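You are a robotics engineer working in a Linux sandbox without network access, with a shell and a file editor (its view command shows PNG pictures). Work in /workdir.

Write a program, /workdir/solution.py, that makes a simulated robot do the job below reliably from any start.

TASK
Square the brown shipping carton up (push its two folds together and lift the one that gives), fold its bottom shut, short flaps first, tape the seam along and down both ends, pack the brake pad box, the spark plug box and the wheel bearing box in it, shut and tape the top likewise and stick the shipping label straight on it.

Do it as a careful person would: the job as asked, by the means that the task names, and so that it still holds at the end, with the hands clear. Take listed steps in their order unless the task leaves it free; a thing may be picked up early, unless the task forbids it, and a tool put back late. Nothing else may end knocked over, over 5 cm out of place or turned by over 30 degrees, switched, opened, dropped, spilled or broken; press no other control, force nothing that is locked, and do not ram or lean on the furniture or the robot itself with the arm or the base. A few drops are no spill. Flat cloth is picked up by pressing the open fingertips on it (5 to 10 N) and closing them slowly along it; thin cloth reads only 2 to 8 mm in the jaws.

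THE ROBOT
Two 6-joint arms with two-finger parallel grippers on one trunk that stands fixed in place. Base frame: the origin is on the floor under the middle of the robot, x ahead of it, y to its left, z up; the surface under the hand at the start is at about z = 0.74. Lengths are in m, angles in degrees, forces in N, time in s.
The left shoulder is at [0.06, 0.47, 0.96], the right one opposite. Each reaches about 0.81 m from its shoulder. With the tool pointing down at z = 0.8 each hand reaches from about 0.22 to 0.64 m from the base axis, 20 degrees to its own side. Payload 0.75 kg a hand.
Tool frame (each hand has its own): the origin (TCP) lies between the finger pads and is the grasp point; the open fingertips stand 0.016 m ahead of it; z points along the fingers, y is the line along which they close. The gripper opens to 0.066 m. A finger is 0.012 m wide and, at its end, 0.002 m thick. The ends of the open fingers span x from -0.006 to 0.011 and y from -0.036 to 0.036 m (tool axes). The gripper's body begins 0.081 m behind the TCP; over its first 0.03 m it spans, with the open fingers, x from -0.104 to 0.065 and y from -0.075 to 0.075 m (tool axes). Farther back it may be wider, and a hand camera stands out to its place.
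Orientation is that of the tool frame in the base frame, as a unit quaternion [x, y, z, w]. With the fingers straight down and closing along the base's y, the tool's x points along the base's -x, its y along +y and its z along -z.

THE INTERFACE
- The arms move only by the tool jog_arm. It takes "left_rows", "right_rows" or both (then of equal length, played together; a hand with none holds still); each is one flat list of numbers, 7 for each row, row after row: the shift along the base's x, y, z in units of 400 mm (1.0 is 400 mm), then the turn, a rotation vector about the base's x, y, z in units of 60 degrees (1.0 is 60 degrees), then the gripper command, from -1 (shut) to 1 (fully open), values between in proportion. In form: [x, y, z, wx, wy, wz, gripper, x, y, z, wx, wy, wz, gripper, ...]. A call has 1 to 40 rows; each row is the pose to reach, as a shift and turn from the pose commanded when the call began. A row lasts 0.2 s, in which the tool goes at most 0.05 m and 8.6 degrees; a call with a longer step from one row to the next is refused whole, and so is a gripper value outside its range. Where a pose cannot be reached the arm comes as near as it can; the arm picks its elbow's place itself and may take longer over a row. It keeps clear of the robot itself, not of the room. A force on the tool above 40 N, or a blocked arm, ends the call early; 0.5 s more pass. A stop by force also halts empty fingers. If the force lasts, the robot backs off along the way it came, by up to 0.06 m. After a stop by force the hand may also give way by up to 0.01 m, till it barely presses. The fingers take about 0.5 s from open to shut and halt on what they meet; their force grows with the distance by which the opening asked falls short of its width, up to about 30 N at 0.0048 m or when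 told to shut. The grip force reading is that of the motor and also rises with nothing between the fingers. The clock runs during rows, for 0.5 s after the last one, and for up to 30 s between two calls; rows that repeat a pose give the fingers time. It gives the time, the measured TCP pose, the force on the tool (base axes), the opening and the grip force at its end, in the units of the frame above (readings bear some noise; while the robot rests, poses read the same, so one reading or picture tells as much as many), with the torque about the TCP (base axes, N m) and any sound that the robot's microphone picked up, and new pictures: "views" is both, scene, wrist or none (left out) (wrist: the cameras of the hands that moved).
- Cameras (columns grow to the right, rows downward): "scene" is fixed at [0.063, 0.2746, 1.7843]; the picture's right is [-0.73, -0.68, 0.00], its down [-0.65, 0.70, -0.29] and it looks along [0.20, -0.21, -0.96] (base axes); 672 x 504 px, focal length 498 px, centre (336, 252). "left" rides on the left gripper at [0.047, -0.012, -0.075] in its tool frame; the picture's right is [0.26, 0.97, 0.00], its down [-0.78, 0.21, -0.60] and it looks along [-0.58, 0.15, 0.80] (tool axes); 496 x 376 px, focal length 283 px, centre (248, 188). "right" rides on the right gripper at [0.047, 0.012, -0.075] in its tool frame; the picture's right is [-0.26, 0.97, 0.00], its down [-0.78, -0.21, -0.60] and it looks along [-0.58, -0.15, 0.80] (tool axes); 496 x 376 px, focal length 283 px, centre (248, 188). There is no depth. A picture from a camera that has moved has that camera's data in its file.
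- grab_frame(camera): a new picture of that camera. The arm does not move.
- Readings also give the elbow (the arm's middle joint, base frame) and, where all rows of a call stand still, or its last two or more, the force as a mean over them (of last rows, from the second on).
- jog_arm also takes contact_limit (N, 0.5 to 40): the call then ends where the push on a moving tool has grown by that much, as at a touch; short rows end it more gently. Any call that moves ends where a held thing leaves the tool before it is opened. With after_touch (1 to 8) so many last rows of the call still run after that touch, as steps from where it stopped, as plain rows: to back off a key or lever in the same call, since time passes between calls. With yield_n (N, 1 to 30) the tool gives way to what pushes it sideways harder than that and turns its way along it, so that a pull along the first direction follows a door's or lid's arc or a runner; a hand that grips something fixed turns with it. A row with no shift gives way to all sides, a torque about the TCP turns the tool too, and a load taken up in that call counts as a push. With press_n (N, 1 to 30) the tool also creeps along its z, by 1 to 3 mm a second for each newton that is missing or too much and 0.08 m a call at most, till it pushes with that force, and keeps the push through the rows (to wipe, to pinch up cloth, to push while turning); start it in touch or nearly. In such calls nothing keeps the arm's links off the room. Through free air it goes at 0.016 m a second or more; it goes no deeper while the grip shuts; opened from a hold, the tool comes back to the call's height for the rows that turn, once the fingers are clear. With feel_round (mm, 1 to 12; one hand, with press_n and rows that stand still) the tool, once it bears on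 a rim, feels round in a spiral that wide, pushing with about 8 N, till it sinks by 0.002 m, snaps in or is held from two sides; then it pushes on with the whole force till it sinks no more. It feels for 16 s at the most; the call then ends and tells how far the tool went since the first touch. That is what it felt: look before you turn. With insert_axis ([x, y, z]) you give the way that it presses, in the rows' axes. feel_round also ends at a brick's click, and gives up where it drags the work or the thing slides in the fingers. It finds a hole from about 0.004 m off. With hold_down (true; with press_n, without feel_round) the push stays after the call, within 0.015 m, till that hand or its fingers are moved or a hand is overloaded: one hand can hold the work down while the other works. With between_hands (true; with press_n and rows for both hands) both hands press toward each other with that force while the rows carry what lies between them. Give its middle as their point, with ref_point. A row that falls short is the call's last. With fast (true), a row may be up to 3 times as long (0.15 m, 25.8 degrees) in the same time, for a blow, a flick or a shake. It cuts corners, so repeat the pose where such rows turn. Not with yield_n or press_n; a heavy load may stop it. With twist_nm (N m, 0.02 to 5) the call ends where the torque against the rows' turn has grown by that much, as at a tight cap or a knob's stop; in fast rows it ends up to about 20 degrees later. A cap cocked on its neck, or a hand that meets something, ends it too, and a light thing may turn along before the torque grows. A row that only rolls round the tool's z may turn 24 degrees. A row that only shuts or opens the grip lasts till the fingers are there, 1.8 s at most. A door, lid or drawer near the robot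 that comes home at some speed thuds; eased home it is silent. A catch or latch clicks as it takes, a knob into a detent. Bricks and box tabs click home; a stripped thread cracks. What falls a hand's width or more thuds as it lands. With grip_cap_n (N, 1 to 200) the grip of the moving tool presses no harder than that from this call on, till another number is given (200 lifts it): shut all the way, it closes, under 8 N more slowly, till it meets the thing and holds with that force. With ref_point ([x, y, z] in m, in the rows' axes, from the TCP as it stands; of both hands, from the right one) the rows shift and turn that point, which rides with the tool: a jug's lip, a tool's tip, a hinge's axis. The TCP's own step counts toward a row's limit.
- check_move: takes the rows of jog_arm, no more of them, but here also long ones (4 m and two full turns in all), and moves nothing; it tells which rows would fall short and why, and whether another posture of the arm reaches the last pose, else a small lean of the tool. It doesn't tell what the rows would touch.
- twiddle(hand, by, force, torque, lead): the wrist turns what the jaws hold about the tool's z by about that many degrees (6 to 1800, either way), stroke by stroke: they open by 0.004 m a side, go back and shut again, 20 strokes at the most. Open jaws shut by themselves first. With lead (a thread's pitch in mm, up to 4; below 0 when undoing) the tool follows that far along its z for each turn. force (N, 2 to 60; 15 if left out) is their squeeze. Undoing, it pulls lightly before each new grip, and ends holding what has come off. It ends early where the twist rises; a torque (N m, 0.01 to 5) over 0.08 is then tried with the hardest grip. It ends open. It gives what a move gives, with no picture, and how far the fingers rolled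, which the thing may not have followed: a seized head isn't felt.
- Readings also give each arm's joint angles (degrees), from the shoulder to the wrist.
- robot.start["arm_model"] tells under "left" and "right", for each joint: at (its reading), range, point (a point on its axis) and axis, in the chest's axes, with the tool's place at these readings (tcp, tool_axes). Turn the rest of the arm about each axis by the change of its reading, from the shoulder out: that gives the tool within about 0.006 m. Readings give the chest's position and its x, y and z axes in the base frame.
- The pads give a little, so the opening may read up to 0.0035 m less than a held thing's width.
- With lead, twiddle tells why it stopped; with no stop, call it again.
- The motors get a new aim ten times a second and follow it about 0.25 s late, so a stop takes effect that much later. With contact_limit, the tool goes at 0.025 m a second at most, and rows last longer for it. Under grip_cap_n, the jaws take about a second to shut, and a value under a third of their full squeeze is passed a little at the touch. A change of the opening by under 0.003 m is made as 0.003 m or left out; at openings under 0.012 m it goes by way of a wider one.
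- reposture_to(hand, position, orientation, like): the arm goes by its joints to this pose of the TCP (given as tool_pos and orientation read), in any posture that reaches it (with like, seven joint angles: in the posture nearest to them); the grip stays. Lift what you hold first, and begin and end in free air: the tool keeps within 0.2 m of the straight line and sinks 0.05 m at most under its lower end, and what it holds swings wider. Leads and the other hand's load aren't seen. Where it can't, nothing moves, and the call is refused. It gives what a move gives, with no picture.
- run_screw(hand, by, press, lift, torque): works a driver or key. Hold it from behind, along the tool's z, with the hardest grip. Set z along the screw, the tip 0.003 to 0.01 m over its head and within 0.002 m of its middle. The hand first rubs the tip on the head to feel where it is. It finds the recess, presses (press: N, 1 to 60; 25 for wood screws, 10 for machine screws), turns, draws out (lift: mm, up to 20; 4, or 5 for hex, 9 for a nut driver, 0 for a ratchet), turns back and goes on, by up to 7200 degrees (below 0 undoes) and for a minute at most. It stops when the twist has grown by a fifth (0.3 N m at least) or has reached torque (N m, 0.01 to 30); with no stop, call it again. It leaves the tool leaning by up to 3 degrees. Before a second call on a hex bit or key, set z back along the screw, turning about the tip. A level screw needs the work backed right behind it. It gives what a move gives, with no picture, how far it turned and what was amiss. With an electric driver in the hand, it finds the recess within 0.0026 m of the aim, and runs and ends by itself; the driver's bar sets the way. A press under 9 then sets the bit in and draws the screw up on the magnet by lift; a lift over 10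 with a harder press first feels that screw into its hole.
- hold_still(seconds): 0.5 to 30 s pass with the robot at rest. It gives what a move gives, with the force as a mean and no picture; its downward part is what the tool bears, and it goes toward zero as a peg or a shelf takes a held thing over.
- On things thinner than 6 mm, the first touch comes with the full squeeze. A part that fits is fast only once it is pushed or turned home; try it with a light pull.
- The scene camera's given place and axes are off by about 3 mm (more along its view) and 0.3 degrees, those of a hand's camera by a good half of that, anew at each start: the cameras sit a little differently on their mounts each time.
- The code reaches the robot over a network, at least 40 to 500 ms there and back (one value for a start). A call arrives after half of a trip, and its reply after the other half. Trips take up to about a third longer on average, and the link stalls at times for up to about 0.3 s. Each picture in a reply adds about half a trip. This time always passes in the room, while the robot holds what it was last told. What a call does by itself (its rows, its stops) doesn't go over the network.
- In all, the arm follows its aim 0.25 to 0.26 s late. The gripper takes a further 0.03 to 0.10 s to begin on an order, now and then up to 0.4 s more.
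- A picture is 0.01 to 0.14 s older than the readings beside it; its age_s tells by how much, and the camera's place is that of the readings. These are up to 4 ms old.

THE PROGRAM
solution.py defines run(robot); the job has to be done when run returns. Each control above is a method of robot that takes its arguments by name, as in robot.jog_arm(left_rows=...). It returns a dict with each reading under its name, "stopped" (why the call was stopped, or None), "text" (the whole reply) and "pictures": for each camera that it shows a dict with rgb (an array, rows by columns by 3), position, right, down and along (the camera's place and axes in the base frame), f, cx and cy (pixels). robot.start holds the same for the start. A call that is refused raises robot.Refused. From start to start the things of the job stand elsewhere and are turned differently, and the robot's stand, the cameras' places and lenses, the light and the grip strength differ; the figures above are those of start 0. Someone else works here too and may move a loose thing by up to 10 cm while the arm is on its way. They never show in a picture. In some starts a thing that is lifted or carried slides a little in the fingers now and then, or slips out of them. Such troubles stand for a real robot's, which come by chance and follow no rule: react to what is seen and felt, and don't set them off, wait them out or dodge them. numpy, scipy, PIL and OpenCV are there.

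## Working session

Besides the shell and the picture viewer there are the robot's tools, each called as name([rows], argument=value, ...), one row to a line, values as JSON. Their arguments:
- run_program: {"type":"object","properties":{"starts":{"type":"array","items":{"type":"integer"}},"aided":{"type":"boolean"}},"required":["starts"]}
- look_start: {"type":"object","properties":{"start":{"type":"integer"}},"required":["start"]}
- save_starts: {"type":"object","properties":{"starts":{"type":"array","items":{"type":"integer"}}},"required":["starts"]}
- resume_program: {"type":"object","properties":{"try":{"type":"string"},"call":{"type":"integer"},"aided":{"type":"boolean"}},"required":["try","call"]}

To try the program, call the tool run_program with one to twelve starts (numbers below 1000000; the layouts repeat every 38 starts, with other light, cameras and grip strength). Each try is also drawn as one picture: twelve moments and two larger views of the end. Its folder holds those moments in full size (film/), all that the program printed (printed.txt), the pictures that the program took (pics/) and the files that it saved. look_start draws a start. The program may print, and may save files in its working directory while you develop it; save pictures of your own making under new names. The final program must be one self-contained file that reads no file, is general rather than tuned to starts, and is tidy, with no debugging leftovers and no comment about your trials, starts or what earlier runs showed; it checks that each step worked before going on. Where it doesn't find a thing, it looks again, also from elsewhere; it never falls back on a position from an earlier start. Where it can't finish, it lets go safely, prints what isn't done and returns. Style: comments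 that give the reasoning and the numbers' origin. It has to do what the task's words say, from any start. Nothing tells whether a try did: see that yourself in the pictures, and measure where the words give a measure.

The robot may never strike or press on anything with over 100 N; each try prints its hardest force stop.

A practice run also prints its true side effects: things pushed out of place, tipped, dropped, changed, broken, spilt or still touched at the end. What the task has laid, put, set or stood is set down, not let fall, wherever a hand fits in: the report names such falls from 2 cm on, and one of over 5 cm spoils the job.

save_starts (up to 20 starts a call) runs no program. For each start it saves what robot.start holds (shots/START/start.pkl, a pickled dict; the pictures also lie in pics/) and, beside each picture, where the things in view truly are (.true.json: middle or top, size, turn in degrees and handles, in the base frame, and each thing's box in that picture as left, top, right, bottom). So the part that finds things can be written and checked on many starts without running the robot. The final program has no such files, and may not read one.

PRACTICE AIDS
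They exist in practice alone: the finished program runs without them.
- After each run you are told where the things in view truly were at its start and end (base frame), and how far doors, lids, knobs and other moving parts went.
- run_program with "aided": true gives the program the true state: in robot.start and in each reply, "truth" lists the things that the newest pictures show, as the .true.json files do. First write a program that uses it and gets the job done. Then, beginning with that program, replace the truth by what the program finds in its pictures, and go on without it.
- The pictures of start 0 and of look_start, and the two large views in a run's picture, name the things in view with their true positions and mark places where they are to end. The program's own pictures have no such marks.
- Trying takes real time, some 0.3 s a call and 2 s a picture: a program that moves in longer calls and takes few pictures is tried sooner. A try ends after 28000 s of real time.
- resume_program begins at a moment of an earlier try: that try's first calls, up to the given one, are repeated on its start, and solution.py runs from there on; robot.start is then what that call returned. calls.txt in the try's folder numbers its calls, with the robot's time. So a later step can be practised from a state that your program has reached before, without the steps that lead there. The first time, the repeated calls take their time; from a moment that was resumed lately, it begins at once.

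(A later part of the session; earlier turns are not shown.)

```bash
cd /workdir; cat src/p3_eyes.py
```

```text
# ------------------------------------------------------------------ seeing

# Colours as the logarithms of red over green, blue over green and green, less those of the green
# table. That takes out the light and each camera's cast. Read off pictures of the things.
TONES = {'table': [(0, 0, 0), (0, 0, -0.8)], 'card': [(0.43, -0.08, -0.15), (0.42, -0.06, -0.8)], 'tape': [(0.63, -0.36, -0.3)],
         'red': [(1.15, 0.14, -0.8), (0.7, 0.2, -0.2)], 'yellow': [(0.36, -0.95, 0.3), (0.28, -0.5, 0.2)],
         'blue': [(-0.3, 0.8, -0.5), (0.0, 0.55, -0.1)], 'white': [(0.21, 0.24, 0.5)], 'dark': [(0.2, 0.28, -0.8)]}
TAPE_COLOURS = ['tape', 'yellow', 'red']       # from near by, its gloss and its shadows differ that much
BOX_COLOURS = {'brake pad box': 'red', 'spark plug box': 'yellow', 'wheel bearing box': 'blue'}


class View:
    """A picture, sorted by colour, with its camera. Where it shows too little of the table,
    some points on the card have to be given."""

    def __init__(self, picture, card=None):
        self.eye = np.array(picture['position'], float)
        self.axes = np.array([picture[k] for k in ('right', 'down', 'along')], float)
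        self.focal, self.middle = picture['f'], np.array([picture['cx'], picture['cy']]) - 0.5
        logs = np.log(cv2.GaussianBlur(np.asarray(picture['rgb'], np.float32), (0, 0), 0.7) + 4)
        tone = np.dstack([logs[..., 0] - logs[..., 1], logs[..., 2] - logs[..., 1], logs[..., 1]])
        if card is None:
            sample = tone[::4, ::4].reshape(-1, 3)
            sample = sample[sample[:, 2] > 3.6]
            green = sample[:, 0] + 0.5 * sample[:, 1] + 0.5 * np.abs(sample[:, 1] - sample[:, 0] + 0.16)
            table = np.median(sample[green < np.percentile(green, 12)], axis=0)
            for _ in range(2):
                table = np.median(sample[np.linalg.norm(sample[:, :2] - table[:2], axis=1) < 0.12], axis=0)
        else:
            table = np.median([self.sample(tone[..., k], card) for k in range(3)], axis=1) - TONES['card'][0]
        self.tone = tone - table
        self.rgb = np.asarray(picture['rgb'])  # DEBUG
        self.unlike = {name: np.min([np.linalg.norm((self.tone - t) * [1, 1, 0.25], axis=2) for t in tones], axis=0)
                       for name, tones in TONES.items()}

    def mask(self, *names):
        """For each pixel, from 0 to 1, how far it has one of these colours rather than another."""
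        own = np.min([self.unlike[n] for n in names], axis=0)
        other = np.min([d for n, d in self.unlike.items() if n not in names], axis=0)
        return np.clip(0.5 + (other - own) / 0.3, 0, 1).astype(np.float32)

    def pixels(self, points):
        seen = (points - self.eye) @ self.axes.T
        return self.middle + self.focal * seen[..., :2] / np.maximum(seen[..., 2:], 0.01)

    def sample(self, mask, points):
        return lookup(mask, self.pixels(points))

    def plan(self, mask, spot, along, across, height):
        """The mask as seen from straight above, on a grid of distances from a spot."""
        return self.sample(mask, spot(0, 0, height) + np.multiply.outer(along, spot.u)[:, None] + np.multiply.outer(across, spot.v))

    def search(self, parts, turns):
        """The spot at which a thing matches best, and how well, from 0 to 1. Each part is a mask,
        the height at which it lies, and a function that tells whether a place is on it or in the
        margin round it (1 and -1)."""
        step, origin = 0.005, Spot((0, 0), 0)
        xs, ys = np.arange(0.1, 0.85, step), np.arange(-0.7, 0.7, step)
        plans = [self.plan(mask, origin, xs, ys, height) for mask, height, _ in parts]
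        x, y = np.mgrid[-56:57, -56:57] * step
        best = -np.inf, None
        for yaw in turns:
            score = 0
            for plan, (_, _, shape) in zip(plans, parts):
                kernel = shape(x * cos(yaw) + y * sin(yaw), y * cos(yaw) - x * sin(yaw))
                kernel = (kernel > 0) / np.sum(kernel > 0) - (kernel < 0) / max(np.sum(kernel < 0), 1)
                score = score + cv2.filter2D(plan, -1, kernel, borderType=cv2.BORDER_CONSTANT) / len(parts)
            i, j = np.unravel_index(score.argmax(), score.shape)
            best = max(best, (score[i, j], Spot((xs[i], ys[j]), yaw)), key=lambda b: b[0])
        return best[::-1]

    def cover(self, bodies):
        """The pixels that convex bodies cover. Each body is given by its corners."""
        cover = np.zeros(self.tone.shape[:2], np.float32)
        for body in bodies:
            cv2.fillConvexPoly(cover, cv2.convexHull(np.int32(np.clip(self.pixels(body), -2000, 2000) * 16)), 1, shift=4)
        return cover

    def overlay(self, mask, bodies, guess, spread):
        """Shift the figures of bodies(*figures) till these cover as much of the mask, and as little
        else, as they can. This finds a large thing from far off. Gives the figures and their merit."""
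        gain, count = mask - 0.5, len(guess)
        found = optimize.minimize(lambda change: -np.vdot(self.cover(bodies(*(guess + change * spread))), gain), np.zeros(count),
                                  method='Nelder-Mead', options={'initial_simplex': np.eye(count + 1, count, -1), 'xatol': 0.05, 'fatol': 20})
        return guess + found.x * spread, -found.fun

    def outline(self, bodies):
        """Points on the outer outline of convex bodies: the two corners that a point lies between,
        how far along, and the outward normal in the picture."""
        rows, first = [], 0
        for body in bodies:
            seen = self.pixels(body)
            hull = cv2.convexHull(seen.astype(np.float32), returnPoints=False)[:, 0]
            for a, b in zip(hull, np.roll(hull, 1)):
                run = seen[b] - seen[a]
                count = min(int(np.linalg.norm(run) / 2.5), 40)
                for share in (np.arange(count) + 0.5) / max(count, 1):
                    normal = unit([run[1], -run[0]])
                    normal *= np.sign(normal @ (seen[a] - seen.mean(axis=0)))
                    rows.append((first + a, first + b, share, *normal, *(seen[a] + share * run + 2 * normal)))
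            first += len(body)
        rows = np.array(rows).reshape(-1, 7)
        cover = np.uint8(self.cover(bodies))
        cv2.drawContours(cover, cv2.findContours(cover, cv2.RETR_EXTERNAL, cv2.CHAIN_APPROX_SIMPLE)[0], -1, 1, cv2.FILLED)
        rows = rows[lookup(1.0 - cover, rows[:, 5:]) > 0.5]
        return rows[:, 0].astype(int), rows[:, 1].astype(int), rows[:, 2:3], rows[:, 3:5]

    def fit(self, mask, bodies, guess, spread, reach):
        """Shift the figures of bodies(*figures) till the outline lies on the mask's edges. Spread is
        how far each figure may be off; reach, in m, how far edges are sought at first. Gives the
        figures and the share of the outline that was found where it should be."""
        figures, change = np.array(guess, float), np.zeros(len(guess))
        scale = self.focal / np.linalg.norm(np.vstack(bodies(*figures)).mean(axis=0) - self.eye)
        for window in np.geomspace(max(reach * scale, 3), 2.5, 6):
            a, b, share, normals = self.outline(bodies(*figures))
            if len(a) < 10:
                return figures, 0.0

            def places(figures):
                points = np.vstack(bodies(*figures))
                return self.pixels(points[a] + share * (points[b] - points[a]))

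            edges, strength = nearest_edges(mask, places(figures), normals, window)

            def misses(change):
                return np.r_[((places(guess + change * spread) - edges) * normals).sum(axis=1)[strength > 0.4], change]

            change = optimize.least_squares(misses, change, loss='cauchy', f_scale=window / 3, max_nfev=8).x
            figures = guess + change * spread
        return figures, np.sum(np.abs(misses(change)[:-len(change)]) < 2.2) / len(a)

    def best_lines(self, images, lines, reach, play=0):
        """The lines along which these images are greatest, up to reach pixels beside those between
        pairs of points. They shift together, give or take play. Gives for each its pair of points,
        a pixel on it, its normal, and the image's mean there."""
        seen, offsets = self.pixels(np.array(lines)), np.arange(-reach, reach + 1.0)[:, None]
        sideways = offsets * unit((seen[:, 1] - seen[:, 0]).sum(axis=0)[::-1] * [1, -1])
        scores = [np.mean([lookup(image, (start + sideways)[:, None] * (1 - f) + (end + sideways) * f) for f in np.linspace(0, 1, 50)], axis=0)
                  for image, (start, end) in zip(images, seen)]
        together = sum(ndimage.maximum_filter(score, 2 * play + 1) for score in scores)
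        near = ndimage.maximum_filter(together == together.max(), 2 * play + 1)
        found = []
        for ends, (start, end), score in zip(lines, seen, scores):
            i, j = np.unravel_index(np.where(near, score, -1).argmax(), score.shape)
            found.append((ends, start + sideways[i], unit((end + sideways[j] - start - sideways[i])[::-1] * [1, -1]), score[i, j]))
        return found

    def settle_on(self, carton, top, ahead, taped):
        """Correct the pose of a camera that looks along the shut flaps (ahead: 1, back: -1), from the end
        of the carton and the dark line of the seam, or the tape's edges. Tells whether these were seen."""
        def falling(image, ends, outward):
            away = unit(np.diff(self.pixels(ends[0] + np.outer([0, 0.01], outward)), axis=0)[0])
            return -np.tensordot(away[::-1], np.gradient(cv2.GaussianBlur(image, (0, 0), 1.5)), 1)

        light = self.tone[..., 2].astype(np.float32)
        bare, card = (self.mask(*colours) * np.clip(2.5 * (light + 1.3), 0, 1) for colours in (['card'], ['card', *TAPE_COLOURS]))
        rim = np.array([carton(ahead * (HALF_LONG + 0.002), across, top) for across in (-0.055, 0.055)])
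        lines = self.best_lines([falling(card if ahead > 0 else bare, rim, Z)], [rim], 40)
        if taped:
            orange, inside = np.clip(self.tone[..., 0] - self.tone[..., 1], 0.4, 1), cv2.erode(cv2.blur(card, (5, 5)), np.ones((9, 9)))
            edges = [np.array([carton(along, side * TAPE_WIDTH / 2, top) for along in ((-0.075, 0.05) if ahead > 0 else (-0.05, -0.105))])
                     for side in (-1, 1)]
            found = self.best_lines([falling(orange, edge, side * carton.v) * inside for edge, side in zip(edges, (-1, 1))], edges, 80, 12)
            clear, faint = sorted(found, key=lambda line: -line[3])     # one edge may be lost in the tape's gloss
            lines += [clear, faint] if faint[3] > 0.008 else [clear]
        else:
            seam = np.array([carton(along, 0, top) for along in (-0.05, 0.05)])
            groove = np.minimum(cv2.morphologyEx(light, cv2.MORPH_BLACKHAT, np.ones((13, 13))), 0.6) * cv2.blur(card, (21, 21))
            lines += self.best_lines([cv2.GaussianBlur(groove, (0, 0), 1)], [seam], 80)
        eye, axes, spread = self.eye, self.axes, np.array([0.008, 0.008, 0.003, 4, 4, 4])

        def misses(figures):
            self.eye, self.axes = eye + figures[:3], turned(axes.T, figures[3:]).T
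            return np.hstack([(self.pixels(ends) - pixel) @ normal / 1.5 for ends, pixel, normal, _ in lines] + [figures / spread])

        figures = optimize.least_squares(misses, np.zeros(6), x_scale=spread).x
        print('seam', np.round(figures[:3] * 1000), np.round(figures[3:], 1), np.round([l[3] for l in lines], 2), round(np.linalg.norm(misses(figures)), 1))  # DEBUG
        keep(self, [np.vstack([l[0], l[0] + 1e-4]) for l in lines])  # DEBUG
        seen = np.linalg.norm(misses(figures)) < 5 and all(line[3] > least for line, least in zip(lines, (0.025, 0.015 if taped else 0.12)))
        if not seen:
            self.eye, self.axes = eye, axes
        return seen

    def fit_pose(self, colours, bodies, point, spread, frame=np.eye(3), shifts=None):
        """How far these bodies have to shift, and to turn about a point, to match the picture.
        The spread, the other shifts to begin from and the turn are in the axes of the frame."""
        def moved(*figures):
            return [point + frame @ figures[:3] + (body - point) @ turned(np.eye(3), frame @ figures[3:]).T for body in bodies]

        mask, best = self.mask(*colours), (None, -1)
        for first in [np.zeros(3)] + (shifts or [0.022 * heading(a) for a in range(0, 360, 60)]):
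            best = max(best, self.fit(mask, moved, np.r_[first, 0, 0, 0], spread, 0.02), key=lambda fit: fit[1])
            if best[1] > 0.78:
                break
        figures, share = best
        print('close', np.round(figures[:3] * 1000), np.round(figures[3:], 1), round(share, 2))  # DEBUG
        keep(self, moved(*figures))  # DEBUG
        return frame @ figures[:3], figures[3:], share * (np.linalg.norm(figures[:3]) < 0.05)


def lookup(image, pixels):
    return ndimage.map_coordinates(image, np.moveaxis(pixels[..., ::-1], -1, 0), order=1)


def nearest_edges(mask, pixels, normals, window):
    """Where the mask falls most steeply along each normal, within so many pixels, and by how much."""
    offsets = np.arange(-window - 2, window + 2.1, 0.25)
    profile = lookup(mask, pixels[:, None] + offsets[:, None] * normals[:, None])
    step = ndimage.correlate1d(profile, np.r_[np.linspace(0, 1, 8), 0, np.linspace(-1, 0, 8)] / 4, axis=1)[:, 8:-8]
    found = offsets[8:-8][(step - 0.25 * np.abs(offsets[8:-8]) / window).argmax(axis=1)]
    return pixels + found[:, None] * normals, step.max(axis=1)


def oblong(length, width, margin, along=0.0, across=0.0):
    def shape(x, y):
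        beyond = np.maximum(np.abs(x - along) - length / 2, np.abs(y - across) - width / 2)
        return 2 * (beyond < 0) - 1 * (beyond < margin)
    return shape


def ring(inner, outer):
    def shape(x, y):
        radius = np.hypot(x - GUN_HUB[0], y - GUN_HUB[1])
        return 1 * ((radius >= inner) & (radius < outer))
    return shape


def cuboid(spot, length, width, foot, top):
    return spot.placed(corners([-length / 2, length / 2], [-width / 2, width / 2], [foot, top]))


def lying_bodies(x, y, yaw, corner):
    """The carton on its side. The spot is the middle of the wall that lies on the table."""
    spot, rise = Spot((x, y), yaw), 2 * HALF_WIDE * (cos(corner) * X + sin(corner) * Z)
    base = corners([-HALF_LONG, HALF_LONG], [-FLAT_DEPTH, FLAT_DEPTH], [TABLE + BOARD])
    base[:, 0] += np.sign(base[:, 0]) * max(BOARD * sin(corner), 0.001)
    return [spot.placed(np.vstack([base - BOARD * sin(corner) * Z, base + rise + BOARD * sin(corner) * Z]))]


def carton_bodies(spot, corner, hinge, short, long):
    """The four walls down to the table, and the upper flaps at their angles from upright."""
    side, end = spot.u, heading(spot.yaw + corner)
    bodies = []
    for out, half, run, length, angle, top in ((side, HALF_LONG, end, HALF_WIDE, short, hinge - BOARD),
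                                               (end, HALF_WIDE, side, HALF_LONG, long, hinge)):
        for sign in (-1, 1):
            crease = spot(0, 0, top) + sign * (half + BOARD) * out + np.outer([-1, 1], (length + 0.002) * run)
            bodies += [np.vstack([crease, crease + (TABLE - top) * Z]),
                       np.vstack([crease, crease + FLAP * (cos(angle) * Z - sin(angle) * sign * out)])]
    return bodies + [np.vstack(bodies[::2])] * (hinge == UPRIGHT)       # with its bottom shut, the table doesn't show inside


def gun_bodies(x, y, yaw, rise=0.0):
    """The red parts of the gun: its handle and the hub of its roll."""
    spot = Spot((x, y), yaw)
    hub = np.array([spot(GUN_HUB[0] + HUB_RADIUS * cos(a), GUN_HUB[1] + HUB_RADIUS * sin(a), 0.796) for a in range(0, 360, 20)])
    return [cuboid(spot.moved(-0.089, -0.017), 0.128, 0.022, GUN_MIDDLE - 0.014, GUN_MIDDLE + 0.014) + rise * Z, hub + rise * Z]


def tape_bodies():
    """The roll, the tape that runs from it, and the roller, in the gun's frame from the roller."""
    def drum(centre, radius):
        return np.array([np.r_[centre[:2], z] + radius * heading(a) for a in range(0, 360, 15) for z in (-TAPE_WIDTH / 2, TAPE_WIDTH / 2)])

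    roller = drum(GUN_ROLLER, ROLLER_RADIUS)
    return [body - GUN_ROLLER for body in (drum(GUN_HUB, ROLL_RADIUS), np.vstack([roller, drum(GUN_HUB + 0.05 * heading(45)[:2], 0.005)]))]


def find_lying(view):
    """The carton on its side, the angle between its walls, and how much of its outline fits.
    Leaning right over, it would look as it does when flat, so the angle is bounded."""
    card, fits = view.mask('card'), []
    for corner in (10, 50, 90):
        rise, run = 2 * HALF_WIDE * sin(corner), 2 * HALF_WIDE * cos(corner)
        shape = oblong(2 * HALF_LONG + run, 2 * FLAT_DEPTH, 0.025, run / 2)
        spot, _ = view.search([(card, TABLE + BOARD + rise / 2, shape)], range(-132, -47, 12))
        fits.append(view.overlay(card, lambda x, y, yaw, corner: lying_bodies(x, y, yaw, np.clip(corner, 2, 125)),
                                 (*spot.centre[:2], spot.yaw, corner), (0.03, 0.03, 8, 15)))
    x, y, yaw, corner = max(fits, key=lambda fit: fit[1])[0]
    corner = np.clip(corner, 2, 125)
    (x, y, yaw, corner), share = view.fit(card, lying_bodies, (x, y, yaw, corner), (0.01, 0.01, 4, 1 + corner / 15), 0.012)
    keep(view, lying_bodies(x, y, yaw, corner))  # DEBUG
    return Spot((x, y), yaw), max(corner, 2), share


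def find_errors(shots, carton):
    """The joints' errors that explain pictures of the flat carton from the hands, how far it lies from
    where the scene camera shows it, and the share of its outline that fits. A shot is an arm, its
    joint angles and its view."""
    left, under, over, right = ((along, TABLE + BOARD + height) for along, height in
                                ((-HALF_LONG, 0), (HALF_LONG, 0), (2 * HALF_WIDE - HALF_LONG, 0.006), (2 * HALF_WIDE + HALF_LONG, 0.006)))
    boards = [np.vstack([corners([along], [-depth, depth], [height, height + thickness]) for along, height in hinges])
              for *hinges, depth, thickness in ((left, under, FLAT_DEPTH, -BOARD), (under, right, FLAT_DEPTH - BOARD, -BOARD),
                                                (left, over, FLAT_DEPTH - BOARD, BOARD), (over, right, FLAT_DEPTH, BOARD))]
    cameras = [(view.eye, view.axes) for _, _, view in shots]
    masks = [np.maximum(view.mask('card'), 0.5 * view.mask('dark')) for _, _, view in shots]     # the fingers make no edges
    spread = np.r_[JOINT_ERRORS, JOINT_ERRORS, 0.006, 0.006, 0.4]

    def apply(figures):
        for (arm, joints, view), camera in zip(shots, cameras):
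            view.eye, view.axes = arm.carried(*camera, joints, figures[:6] if arm.side > 0 else figures[6:12])
        return carton.moved(*figures[12:])

    def misses(change):
        spot = apply(change * spread)
        return np.hstack([((view.pixels(spot.placed(points)) - edges) * normals).sum(axis=1) for view, points, edges, normals in seen] + [4 * change])

    change = np.zeros(len(spread))
    for window in (50, 30, 15, 8, 5, 4):
        spot, seen, sought = apply(change * spread), [], 0
        for (_, _, view), mask in zip(shots, masks):
            a, b, share, normals = view.outline([spot.placed(board) for board in boards])
            points = np.vstack(boards)[a] * (1 - share) + np.vstack(boards)[b] * share
            edges, strength = nearest_edges(mask, view.pixels(spot.placed(points)), normals, window)
            seen.append((view, *(values[strength > 0.55] for values in (points, edges, normals))))
            sought += len(points)
        change = optimize.least_squares(misses, change, loss='soft_l1', f_scale=window / 4, max_nfev=6).x
    errors = change * spread
    return errors[:12].reshape(2, 6), apply(errors).centre - carton.centre, np.sum(np.abs(misses(change)) < 3) / sought


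def find_standing(view, near, hinge, flaps):
    """The standing carton, the angle between its walls, and how much of its outline fits."""
    card, best = view.mask('card', 'tape'), (None, None, -1)

    def bodies(x, y, yaw, corner, long):
        return carton_bodies(Spot((x, y), yaw), corner, hinge, flaps[0], long)

    for along, across, turn in [(0, 0, 0), (0, 0, -20), (0, 0, 20), (0.05, 0, 0), (-0.05, 0, 0), (0, 0.05, 0), (0, -0.05, 0), (0, 0, -45), (0, 0, 45), (0, 0, 90)]:
        start = near.moved(along, across, turn)
        (x, y, yaw, corner, _), share = view.fit(card, bodies, (*start.centre[:2], start.yaw, 90, flaps[1]), (0.04, 0.04, 15, 12, 3), 0.04)
        best = max(best, (Spot((x, y), yaw), corner, share), key=lambda b: b[2])
        if best[2] > 0.8:
            break
    return best


def find_on_end(view, near):
    """The carton standing on an end wall, with its open top facing away from the robot."""
    def bodies(x, y, yaw, shear, flaps):
        spot = Spot((x, y), yaw)
        body = cuboid(spot.moved(flaps / 2), WALL + FLAP + BOARD + flaps, 2 * (HALF_WIDE + BOARD), TABLE, TABLE + 2 * (HALF_LONG + BOARD))
        return [body + shear * np.outer(body[:, 2] - TABLE - HALF_LONG, spot.v)]

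    starts = [near.moved(along, 0, 12) for along in (0.03, -0.02, 0.08)]
    figures, share = max((view.fit(view.mask('card', 'tape'), bodies, (*start.centre[:2], start.yaw, 0, 0), (0.04, 0.04, 15, 0.05, 0.004), 0.04)
                          for start in starts), key=lambda fit: fit[1])
    keep(view, bodies(*figures)); print('on end', np.round(figures, 3), share)  # DEBUG
    return Spot(figures[:2], figures[2]), share


def taped(view, start, end, across):
    """The share of a narrow band between two points that shows the colour of tape."""
    band = np.linspace(start, end, 50)[:, None] + np.outer(np.linspace(-0.008, 0.008, 5), across)
    print('strip', np.mean(view.sample(view.mask('tape'), band) > 0.5))  # DEBUG
    return np.mean(view.sample(view.mask('tape'), band) > 0.5)


def find_roller(view, carton, place):
    """The roller of the raked gun, seen from the front, and how well it matches: a patch of tape,
    the bare black rubber over it, and the tape that comes from the roll over that."""
    across, up = np.meshgrid(np.arange(-70, 71), np.arange(-50, 61), indexing='ij')       # in mm
    points = place + 0.008 * carton.u + 0.001 * (across[..., None] * carton.v + up[..., None] * Z)
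    front, best = view.sample(view.mask('card', *TAPE_COLOURS), points), (-1, place)
    a, b = np.mgrid[-40:41, -40:41]
    for slope in range(-15, 16, 3):
        x, y = np.abs(a * cos(slope) + b * sin(slope)), b * cos(slope) - a * sin(slope)
        on = [(x < 24) & (np.abs(y) < 6.5), (x < 12) & (np.abs(y - 23) < 4)]
        off = [(x < 22) & (np.abs(y - 12) < 4.5), (np.abs(x - 28) < 4) & (np.abs(y - 3) < 3)]
        score = cv2.filter2D(front, -1, (sum(m / m.sum() for m in on) - sum(m / m.sum() for m in off)) / 2, borderType=cv2.BORDER_CONSTANT)
        i, j = np.unravel_index(score.argmax(), score.shape)
        best = max(best, (score[i, j], points[i, j] - 0.008 * carton.u), key=lambda b: b[0])
    return best[::-1]


def find_gun(view):
    red = view.mask('red')
    spot, match = view.search([(red, GUN_MIDDLE + 0.01, oblong(0.128, 0.026, 0.015, -0.089, -0.017)), (red, 0.796, ring(0, 0.035)),
                               (view.mask('tape'), 0.796, ring(0.041, 0.055))], range(-180, 180, 8))
    (x, y, yaw), share = view.fit(red, gun_bodies, (*spot.centre[:2], spot.yaw), (0.02, 0.02, 10), 0.012)
    return Spot((x, y), yaw), share * (match > 0.4)


def find_box(view, name):
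    length, width, height = BOXES[name]
    own, printed = view.mask(BOX_COLOURS[name]), view.mask(BOX_COLOURS[name], 'white')
    spot, match = view.search([(own, TABLE + height, oblong(length, width, 0)), (printed, TABLE + height, oblong(length, width, 0.015)),
                               (view.mask('table'), TABLE + height, lambda x, y: 1 * (oblong(length, width, 0.02)(x, y) < 0))],
                              range(-90, 90, 10))
    (x, y, yaw), share = view.fit(printed, lambda x, y, yaw: [cuboid(Spot((x, y), yaw), length, width, TABLE, TABLE + height)],
                                  (*spot.centre[:2], spot.yaw), (0.02, 0.02, 15), 0.012)
    return Spot((x, y), yaw), share * (match > 0.4)


def find_label(view):
    """Its yaw points from the end that stands out over the feeder to the other."""
    top, white = TABLE + FEEDER[2], view.mask('white')
    spot, match = view.search([(white, top, oblong(*LABEL, 0.02)), (view.mask('dark', 'white'), top, oblong(*FEEDER[:2], 0.03, FEEDER_BEHIND))],
                              range(-180, 180, 8))
    (x, y, yaw), share = view.fit(white, lambda x, y, yaw: [cuboid(Spot((x, y), yaw), *LABEL, top, top)],
                                  (*spot.centre[:2], spot.yaw), (0.02, 0.02, 10), 0.012)
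    return Spot((x, y), yaw), share * (match > 0.4)


def find_stuck_label(view, near, top):
    (x, y, yaw), share = view.fit(view.mask('white'), lambda x, y, yaw: [cuboid(Spot((x, y), yaw), *LABEL, top, top)],
                                  (*near.centre[:2], near.yaw), (0.03, 0.03, 15), 0.03)
    return Spot((x, y), yaw), share


def find_thing(view, name):
    return find_gun(view) if name == 'gun' else find_label(view) if name == 'label' else find_box(view, name)


def find_table_edge(view):
    """The table's front edge runs along y."""
    xs = np.arange(0.1, 0.45, 0.002)
    green = view.plan(view.mask('table'), Spot((0, 0), 0), xs, np.arange(-0.55, 0.55, 0.005), TABLE).mean(axis=1)
    return xs[3 + (green[6:] - green[:-6]).argmax()]
```

```bash
cd /workdir; sed -n 1,330p src/p4_job.py
```

```text
# ------------------------------------------------------------------ the job

GUN_SEAT = tilt(0, 44, 180)     # the hand's orientation in the gun's frame, to within 10 degrees
# The short and the long flaps' angles from upright at the stages of shutting an end.
OPEN_FLAPS, SHORT_SHUT, HALF_BENT, RESTING, SHUT = (0, 0), (94, 0), (94, 26), (94, 53), (94, 90)
# Opening the carton: the angle of its walls, the left hand's lean, and the newtons along it and down,
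# which balance its creases (0.42 N m in all) and its weight.
OPENING = [(2, 33, 0, 0), (2, 33, 14, 0), (8, 33, 14, 1), (16, 33, 13, 1.5), (22, 33, 12, 2), (32, 33, 9, 1.5),
           (44, 33, 7, 1), (56, 33, 6, 1), (68, 33, 5, 1.5), (80, 36, 4, 3), (92, 44, 3, 7)]


class Job:
    def __init__(self, robot):
        self.rig = Rig(robot)
        self.left, self.right = self.arms = self.rig.arms
        self.things = {}        # where the loose things were last seen
        self.taken_from = {}    # the poses in which boxes were picked up
        self.carton = self.work = self.edge = self.view = self.gun_home = self.seat = None
        self.hinge, self.raised = BOTTOM_UP, (0, 0)

    def both(self, poses, steps, **options):
        """Move both hands through poses(*step), which gives a waypoint for each."""
        way = [poses(*step) for step in steps]
        self.rig.move({arm: [w[arm] for w in way] for arm in way[0]}, **{'touching': True, 'turn': 20, 'speed': 0.05, **options})

    def rise(self, height, *arms):
        self.rig.move({arm: (np.r_[arm.aim[0][:2], max(arm.aim[0][2], height)], None, None, np.zeros(3))
                       for arm in arms or self.arms})

    def park(self, *arms):
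        """From here the arms hide nothing on the table from the scene camera."""
        poses = {arm: (np.array([0.22, 0.58 * arm.side, 1.06]), tilt(35 * arm.side, 0), OPEN) for arm in arms or self.arms}
        away = {arm: pose for arm, pose in poses.items() if np.linalg.norm(arm.pos - pose[0]) > 0.03}
        if away:
            self.rig.travel(away)

    def recover(self):
        for _ in range(3):
            try:
                return self.let_go()
            except (Trouble, self.rig.robot.Refused) as trouble:
                print(f'Trying to let go: {trouble}.')

    def let_go(self):
        """After trouble: back away from whatever the hands touch, and put down what they hold."""
        rig, left, right = self.rig, self.left, self.right
        for arm in self.arms:
            if arm.width < 0.004 and arm.holding != 'label':
                arm.holding, arm.load = None, 0.0
        empty = [arm for arm in self.arms if not arm.holding and arm.pos[2] < 1.04]
        rig.move({arm: [(arm.pos, arm.axes, min(arm.width + 0.025, OPEN), np.zeros(3)), (arm.pos, None)] for arm in empty}, touching=True, wait=3)
        for arm in empty:
            arm.contact = TIP
        rig.move({arm: (arm.pos - 0.025 * arm.axes[:, 2] + 0.005 * Z, None) for arm in empty}, speed=0.05)
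        self.rise(TABLE + 0.32)
        if right.holding == 'gun':
            self.return_gun()
        for arm in self.arms:
            if arm.holding in BOXES:
                grip, axes = self.taken_from[arm.holding]
                rig.travel({arm: (grip + 0.06 * Z, axes)}, 0.18, 0)
                rig.move({arm: (grip, axes)}, speed=0.04, touching=True)
                arm.holding = None
                rig.grip(arm, OPEN)
                self.rise(TABLE + 0.25, arm)
        left.holding = None
        self.park()

    def nearer_arm(self, spot):
        return self.left if spot.centre[1] > 0 else self.right

    def obstacles(self, *but):
        return [block for name, spot in self.things.items() if name not in but for block in blocks(name, spot)]

    # -------------------------------------------------------------- looking

    def scene(self):
        """A picture of the table with the arms out of the way."""
        self.park()
        self.view = View(self.rig.look())
        return self.view

    def confirm(self, carton):
        """If someone has moved the carton while the hands were on their way, the table shows where card was."""
        grid = carton, *[np.arange(-0.3, 0.3, 0.004)] * 2, TABLE
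        card = self.view.plan(self.view.mask('card') * (self.view.tone[..., 2] > -0.9), *grid)
        now = View(self.rig.look())
        bared = ndimage.binary_erosion((card > 0.7) & (now.plan(now.mask('table'), *grid) > 0.7))
        print('bared', bared.sum())  # DEBUG
        if bared.sum() > 30:
            raise Trouble('the carton has been moved')

    def survey(self):
        view = self.scene()
        self.edge = find_table_edge(view)
        # Here both arms reach every step of the work, and the carton does not tip over the table's edge.
        self.work = Spot((max(0.35, self.edge + 0.095), 0.005), -21)
        for name in ('gun', 'label', *BOXES):
            self.locate(name, view)
        return view

    def locate(self, name, view=None):
        """Where a loose thing is now. What the scene camera can't see is sought with the hands'
        cameras, beginning where the likeliest match was."""
        spot, share = find_thing(view or self.scene(), name)
        self.report(name, spot, share)  # DEBUG
        outlooks = [np.array([x, y * side, 1.05]) for x, y in ((0.3, 0.25), (0.42, 0.25), (0.3, 0.42), (0.42, 0.42)) for side in (1, -1)]
        outlooks.sort(key=lambda place: np.linalg.norm(place + 0.05 * X - spot.centre))
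        while share < 0.5:
            if not outlooks:
                raise Trouble(f'the {name} is not to be seen')
            arm = self.left if outlooks[0][1] > 0 else self.right
            self.park(*(a for a in self.arms if a is not arm))
            self.rig.travel({arm: (outlooks.pop(0), tilt(0, -10), OPEN)})
            spot, share = find_thing(View(self.rig.look(arm.name)), name)
            self.report(name, spot, share)  # DEBUG
        self.things[name] = spot
        return spot

    def look_closely(self, arm, colours, bodies, point):
        """Find a thing, given as its bodies where it is thought to be, with the camera of the hand that
        is about to take it. That cancels the errors of the scene camera and of the arm's readings.
        Gives what to add to a point of the thing, and to its yaw, to get the hand's aim."""
        shift, turn, share = View(self.rig.look(arm.name)).fit_pose(colours, bodies, point, (0.03, 0.03, 0.001, 0, 0, 8))
        if share < 0.5:
            raise Trouble('it is not where it was seen')
        return shift, turn[2]

    def find_carton(self, *states, view=None):
        """The standing carton, with its flaps in one of these states."""
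        view = view or self.scene()
        spot, corner, share = max((find_standing(view, self.carton, self.hinge, flaps) for flaps in states), key=lambda fit: fit[2])
        keep(view, carton_bodies(spot, corner, self.hinge, *states[0]))  # DEBUG
        self.report('carton', spot, share, corner)  # DEBUG
        if share < 0.55:
            raise Trouble('the carton does not stand as it should')
        self.carton = spot
        return spot

    # -------------------------------------------------------------- squaring

    def find_lying(self):
        spot, corner, share = find_lying(self.scene())
        self.report('lying', spot, share, corner)  # DEBUG
        if share < 0.5:
            raise Trouble('the carton is not to be seen on its side')
        return spot, corner

    def calibrate(self, carton, corner):
        """The joints' readings are off by a few degrees, which puts a fingertip up to 2 cm from where it
        reads. Pictures of the flat carton with the wrist bent in different ways tell these errors, provided
        that the carton has stayed put meanwhile. Gives the carton as it is seen afterwards."""
        rig, middle, shots = self.rig, carton(HALF_WIDE * cos(corner), 0, TABLE), []
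        for arm in self.arms:
            for toward, lean, roll in ((-60, 40, -90), (0, 60, 150), (60, 60, 150), (0, 40, -60)):
                axes = tilt(azimuth(middle - arm.shoulder) + arm.side * toward, lean, arm.side * roll)
                rig.travel({arm: at(middle, axes, np.array([-0.105, 0.03 * arm.side, 0.26]))})       # it shows between the fingertips
                rig.wait(0.5)
                shots.append((arm, arm.joints, View(rig.look(arm.name))))
            self.park()
        errors, shift, share = find_errors(shots, Spot(middle, carton.yaw).moved(-HALF_WIDE))
        after, corner = self.find_lying()
        print('errors', np.round(errors.ravel(), 1), np.round(1000 * shift[:2]), round(share, 2))  # DEBUG
        if share < 0.45 or np.linalg.norm(after(HALF_WIDE * cos(corner), 0, TABLE) - middle) > 0.005:
            return after, corner
        for arm, error in zip(self.arms, errors):
            arm.correct(error)
        rig.scene_error = shift
        self.survey()
        return self.find_lying()

    def square(self):
        self.survey()
        carton, corner = self.find_lying()
        for _ in range(2):
            if corner < 15 and not self.left.errors.any():
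                carton, corner = self.calibrate(carton, corner)
        for _ in range(2):
            goal = self.room_to_square(carton)
            if corner > 15 or goal is carton:
                break
            print('goal', goal)  # DEBUG
            self.slide_flat(carton, goal)
            carton, corner = self.find_lying()
        if corner < 15 and self.clear_folds(carton):
            carton, corner = self.find_lying()
        if corner < 76:
            self.push_open(carton, corner)
        if not 76 <= self.find_lying()[1] <= 108:
            raise Trouble('the carton does not stay open')

    def in_folds(self, carton, corner, lean, along=0, down=0, outside=0.0, raised=(0, 0), start=2):
        """Poses with a fingertip in the groove of each fold, pushing toward each other. The right hand is
        open and hooks its outer finger under its fold. The left one is shut, to stay clear of the rising wall."""
        # The left hand needs room to lean, so it shoves the carton to the right while that is still easy.
        before, now = np.interp([start, corner], [20, 44], [0, np.clip(carton.centre[1] + 0.03, 0, 0.05)])
        low = carton(now - before - HALF_LONG, 0, TABLE + 0.002)
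        high = low + 2 * HALF_LONG * carton.u + 2 * HALF_WIDE * (cos(corner) * carton.u + sin(corner) * Z) + 0.001 * Z
        low = low + 0.002 * (lean - OPENING[0][1]) * Z      # as it leans, it climbs the wall to keep its rail over the boxes
        poses = {}
        for arm, place, angle, up, opening in zip(self.arms, (low, high), (lean, 18), raised, (0.0, OPEN)):
            inward = arm.side * carton.u
            axes = tilt(azimuth(inward), angle, -90 * arm.side)
            poses[arm] = (*at(place - outside * inward + up * Z, axes, jaw(axes, -inward, 0, opening)), opening,
                          along * inward - down * (arm is self.right) * Z)
        return poses

    def hands_at_folds(self, y):
        """The hands' low points while they open a carton that lies so far to the left, in its frame."""
        spot = Spot((0, y), 0)
        poses = [self.in_folds(spot, *OPENING[0], outside=0.02)] + [self.in_folds(spot, *step) for step in OPENING]
        points = np.vstack([hand_points(*pose) for both in poses for pose in both.values()]) - spot.centre
        return points[points[:, 2] < TABLE + 0.09]

    def room_to_square(self, carton):
        """The place near the flat carton's own at which the hands get at both folds."""
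        obstacles, hands = self.obstacles(), functools.cache(self.hands_at_folds)
        farthest = max(0.56, carton.placed(FLAT_RIM)[:, 0].max())       # the leaflet's stand is beyond

        def cost(spot):
            rim = spot.placed(FLAT_RIM)
            short = (max(0, 0.012 - clearance(spot.placed(hands(spot.centre[1])), obstacles))
                     + max(0, 0.010 - clearance(np.vstack([rim, carton.toward(spot, 0.5).placed(FLAT_RIM)]), obstacles))
                     + max(0, rim[:, 0].max() - farthest) + max(0, self.edge - 0.02 - rim[:, 0].min()))
            awkward = max(0, 0.35 - spot.centre[0]) + max(0, abs(spot.centre[1] - 0.04) - 0.07)       # for the arms
            moved = np.linalg.norm(spot.centre - carton.centre) + 0.002 * abs(spot.yaw - carton.yaw)
            return short + 0.3 * awkward + 0.03 * moved + 0.003 * (moved > 0) + 0.0005 * max(0, abs(spot.yaw + 90) - 10)

        self.cost = cost  # DEBUG
        return min([carton] + [Spot(carton.centre + [dx, dy, 0], yaw) for dx in np.arange(-5, 4) * 0.025
                               for dy in np.arange(-7, 8) * 0.012 for yaw in [carton.yaw, *range(-104, -75, 7)]], key=cost)

    def clear_folds(self, carton):
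        """Move boxes off that are still in the hands' way. Tells whether there were any."""
        needed = carton.placed(self.hands_at_folds(carton.centre[1]))
        near = [name for name in BOXES if clearance(needed, blocks(name, self.things[name])) < 0.009]
        for name in near:
            self.slide_box(name, Block(carton.moved(HALF_WIDE), 2 * FLAT_SPAN, 2 * FLAT_DEPTH, TABLE + 0.02),
                           lambda spot: clearance(needed, blocks(name, spot)))
            self.locate(name)
        return bool(near)

    def slide_flat(self, start, goal):
        """The pads grip the board better than the table does, as long as the hands are upright."""
        def on_top(spot, height, newtons):
            return {arm: (*at(spot(HALF_WIDE - 0.12 * arm.side, 0, TABLE + height), tilt(spot.yaw + 90, 0)), OPEN, -newtons * Z)
                    for arm in self.arms}

        self.rig.travel(on_top(start, 0.12, 0))
        self.confirm(start)
        self.rig.place(on_top(start, 0.03, 0))
        self.both(on_top, [(start, 0.01, 0), (start, 0.01, 6)], speed=0.03)
        self.both(on_top, [(goal, 0.01, 6), (goal, 0.01, 0), (goal, 0.03, 0)], speed=0.04, turn=10)
        self.rise(TABLE + 0.15)

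    def push_open(self, carton, corner):
        """Push the folds together while lifting the right one, and lean the carton on past square,
        for its creases spring back by about 44 degrees."""
        rig, left, right = self.rig, self.left, self.right

        corner = 2 if corner < 15 else corner       # seen from above, the first degrees hardly show
        lean = np.interp(corner, *np.array(OPENING).T[:2])

        def beside(outside, raised):
            return self.in_folds(carton, corner, lean, 0, 0, outside, raised, corner)

        rig.travel(beside(0.02, (0.13 + 0.1 * sin(corner), 0.13)))
        self.confirm(carton)
        rig.place(beside(0.02, (0.015, 0.012)), speed=0.1)
        if corner == 2:     # where the fingertips read when they are on the table tells their true height
            rig.move(beside(0.02, (0.006, 0.006)), speed=0.02)
            for height in np.arange(0.002, -0.02, -0.002):
                rig.move({arm: pose for arm, pose in beside(0.02, (height, height)).items() if arm.lag()[2] > -0.0035}, speed=0.02, touching=True)
            self.raised = [(arm.pos + arm.axes @ jaw(arm.axes, arm.side * Y, 0, arm.grip))[2] - TABLE for arm in self.arms]
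        print('table', np.round(self.raised, 4))  # DEBUG
        for outside in (0.016, 0.012, 0.008, 0.004):
            rig.move(beside(outside, self.raised), speed=0.02)

        def hold(*step):
            return self.in_folds(carton, *step, 0.002, self.raised, corner)

        def lean_on(*steps):
            poses = [hold(angle, 0, *newtons)[right] for angle, *newtons in steps]
            rig.move({right: [right.within_reach(*pose, about=jaw(pose[1], carton.u)) for pose in poses]}, speed=0.06, touching=True)

        for step in OPENING:
            if step[0] >= corner:
                self.both(hold, [step])
            if step[0] in (22, 68, 92): self.check(step[0])  # DEBUG
        # From here on the push down keeps the carton from sliding, and the left hand is in the way.
        carton = carton.moved(-left.lag() @ carton.u)
        rig.move({left: (left.pos - 0.015 * carton.u + 0.025 * Z, None, None, np.zeros(3))}, speed=0.04, touching=True)
        self.check('off')  # DEBUG
        rig.move({left: [(left.aim[0] + 0.04 * Z, None), (left.aim[0] + 0.12 * Z - 0.075 * carton.u, None)]})
        for angle in (104, 112, 120, 128, 135):
            lean_on((angle, 1 + (angle < 120), 8))
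            # The wall is a stiff strut: if it keeps the hand outside its arc, the carton lies farther left than thought.
            outside = -right.lag() @ (cos(angle) * carton.u + sin(angle) * Z)
            print('arc', round(1000 * outside))  # DEBUG
            if outside > 0.002:
                carton = carton.moved(outside * cos(angle) / (cos(angle) ** 2 + 0.05))
        self.check('deep')  # DEBUG
        rig.wait(20)
        lean_on((122, 2, 6), (110, 2, 5), (98, 1, 4), (86, 1, 2), (76, 0, 0))
        self.check('back')  # DEBUG
        self.rise(TABLE + 0.24)

    def stand_up(self):
        """A quarter turn between the hands sets the carton on its top flaps. Lying crosswise on the
        walls, the jaws also keep the open carton from shearing."""
        view = self.scene()
        lying, corner, share = find_lying(view)
        if self.carton is None or share > find_standing(view, self.carton, self.hinge, OPEN_FLAPS)[2]:
            if corner < 70:
                self.square()
                lying, corner = self.find_lying()
            start, end = lying.moved(0.1 * cos(corner), -0.021, 90), Spot((self.work.centre[0] + 0.07, -0.025), 0)
            self.carton = end.moved(-0.054, 0, -90)
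            self.quarter_turn(HALF_LONG, (start, 0.14, 3), (end, 0.161, 3), (-45, 45), 90, OPEN)
        self.find_carton(OPEN_FLAPS)

    # -------------------------------------------------------------- flaps

    def set_creases(self):
        """A crease has taken all the set that it will after some 12 seconds."""
        if min(arm.lag()[2] for arm in self.arms) < -0.012:
            raise Trouble('the flaps do not go down')
        self.rig.wait(14)
```

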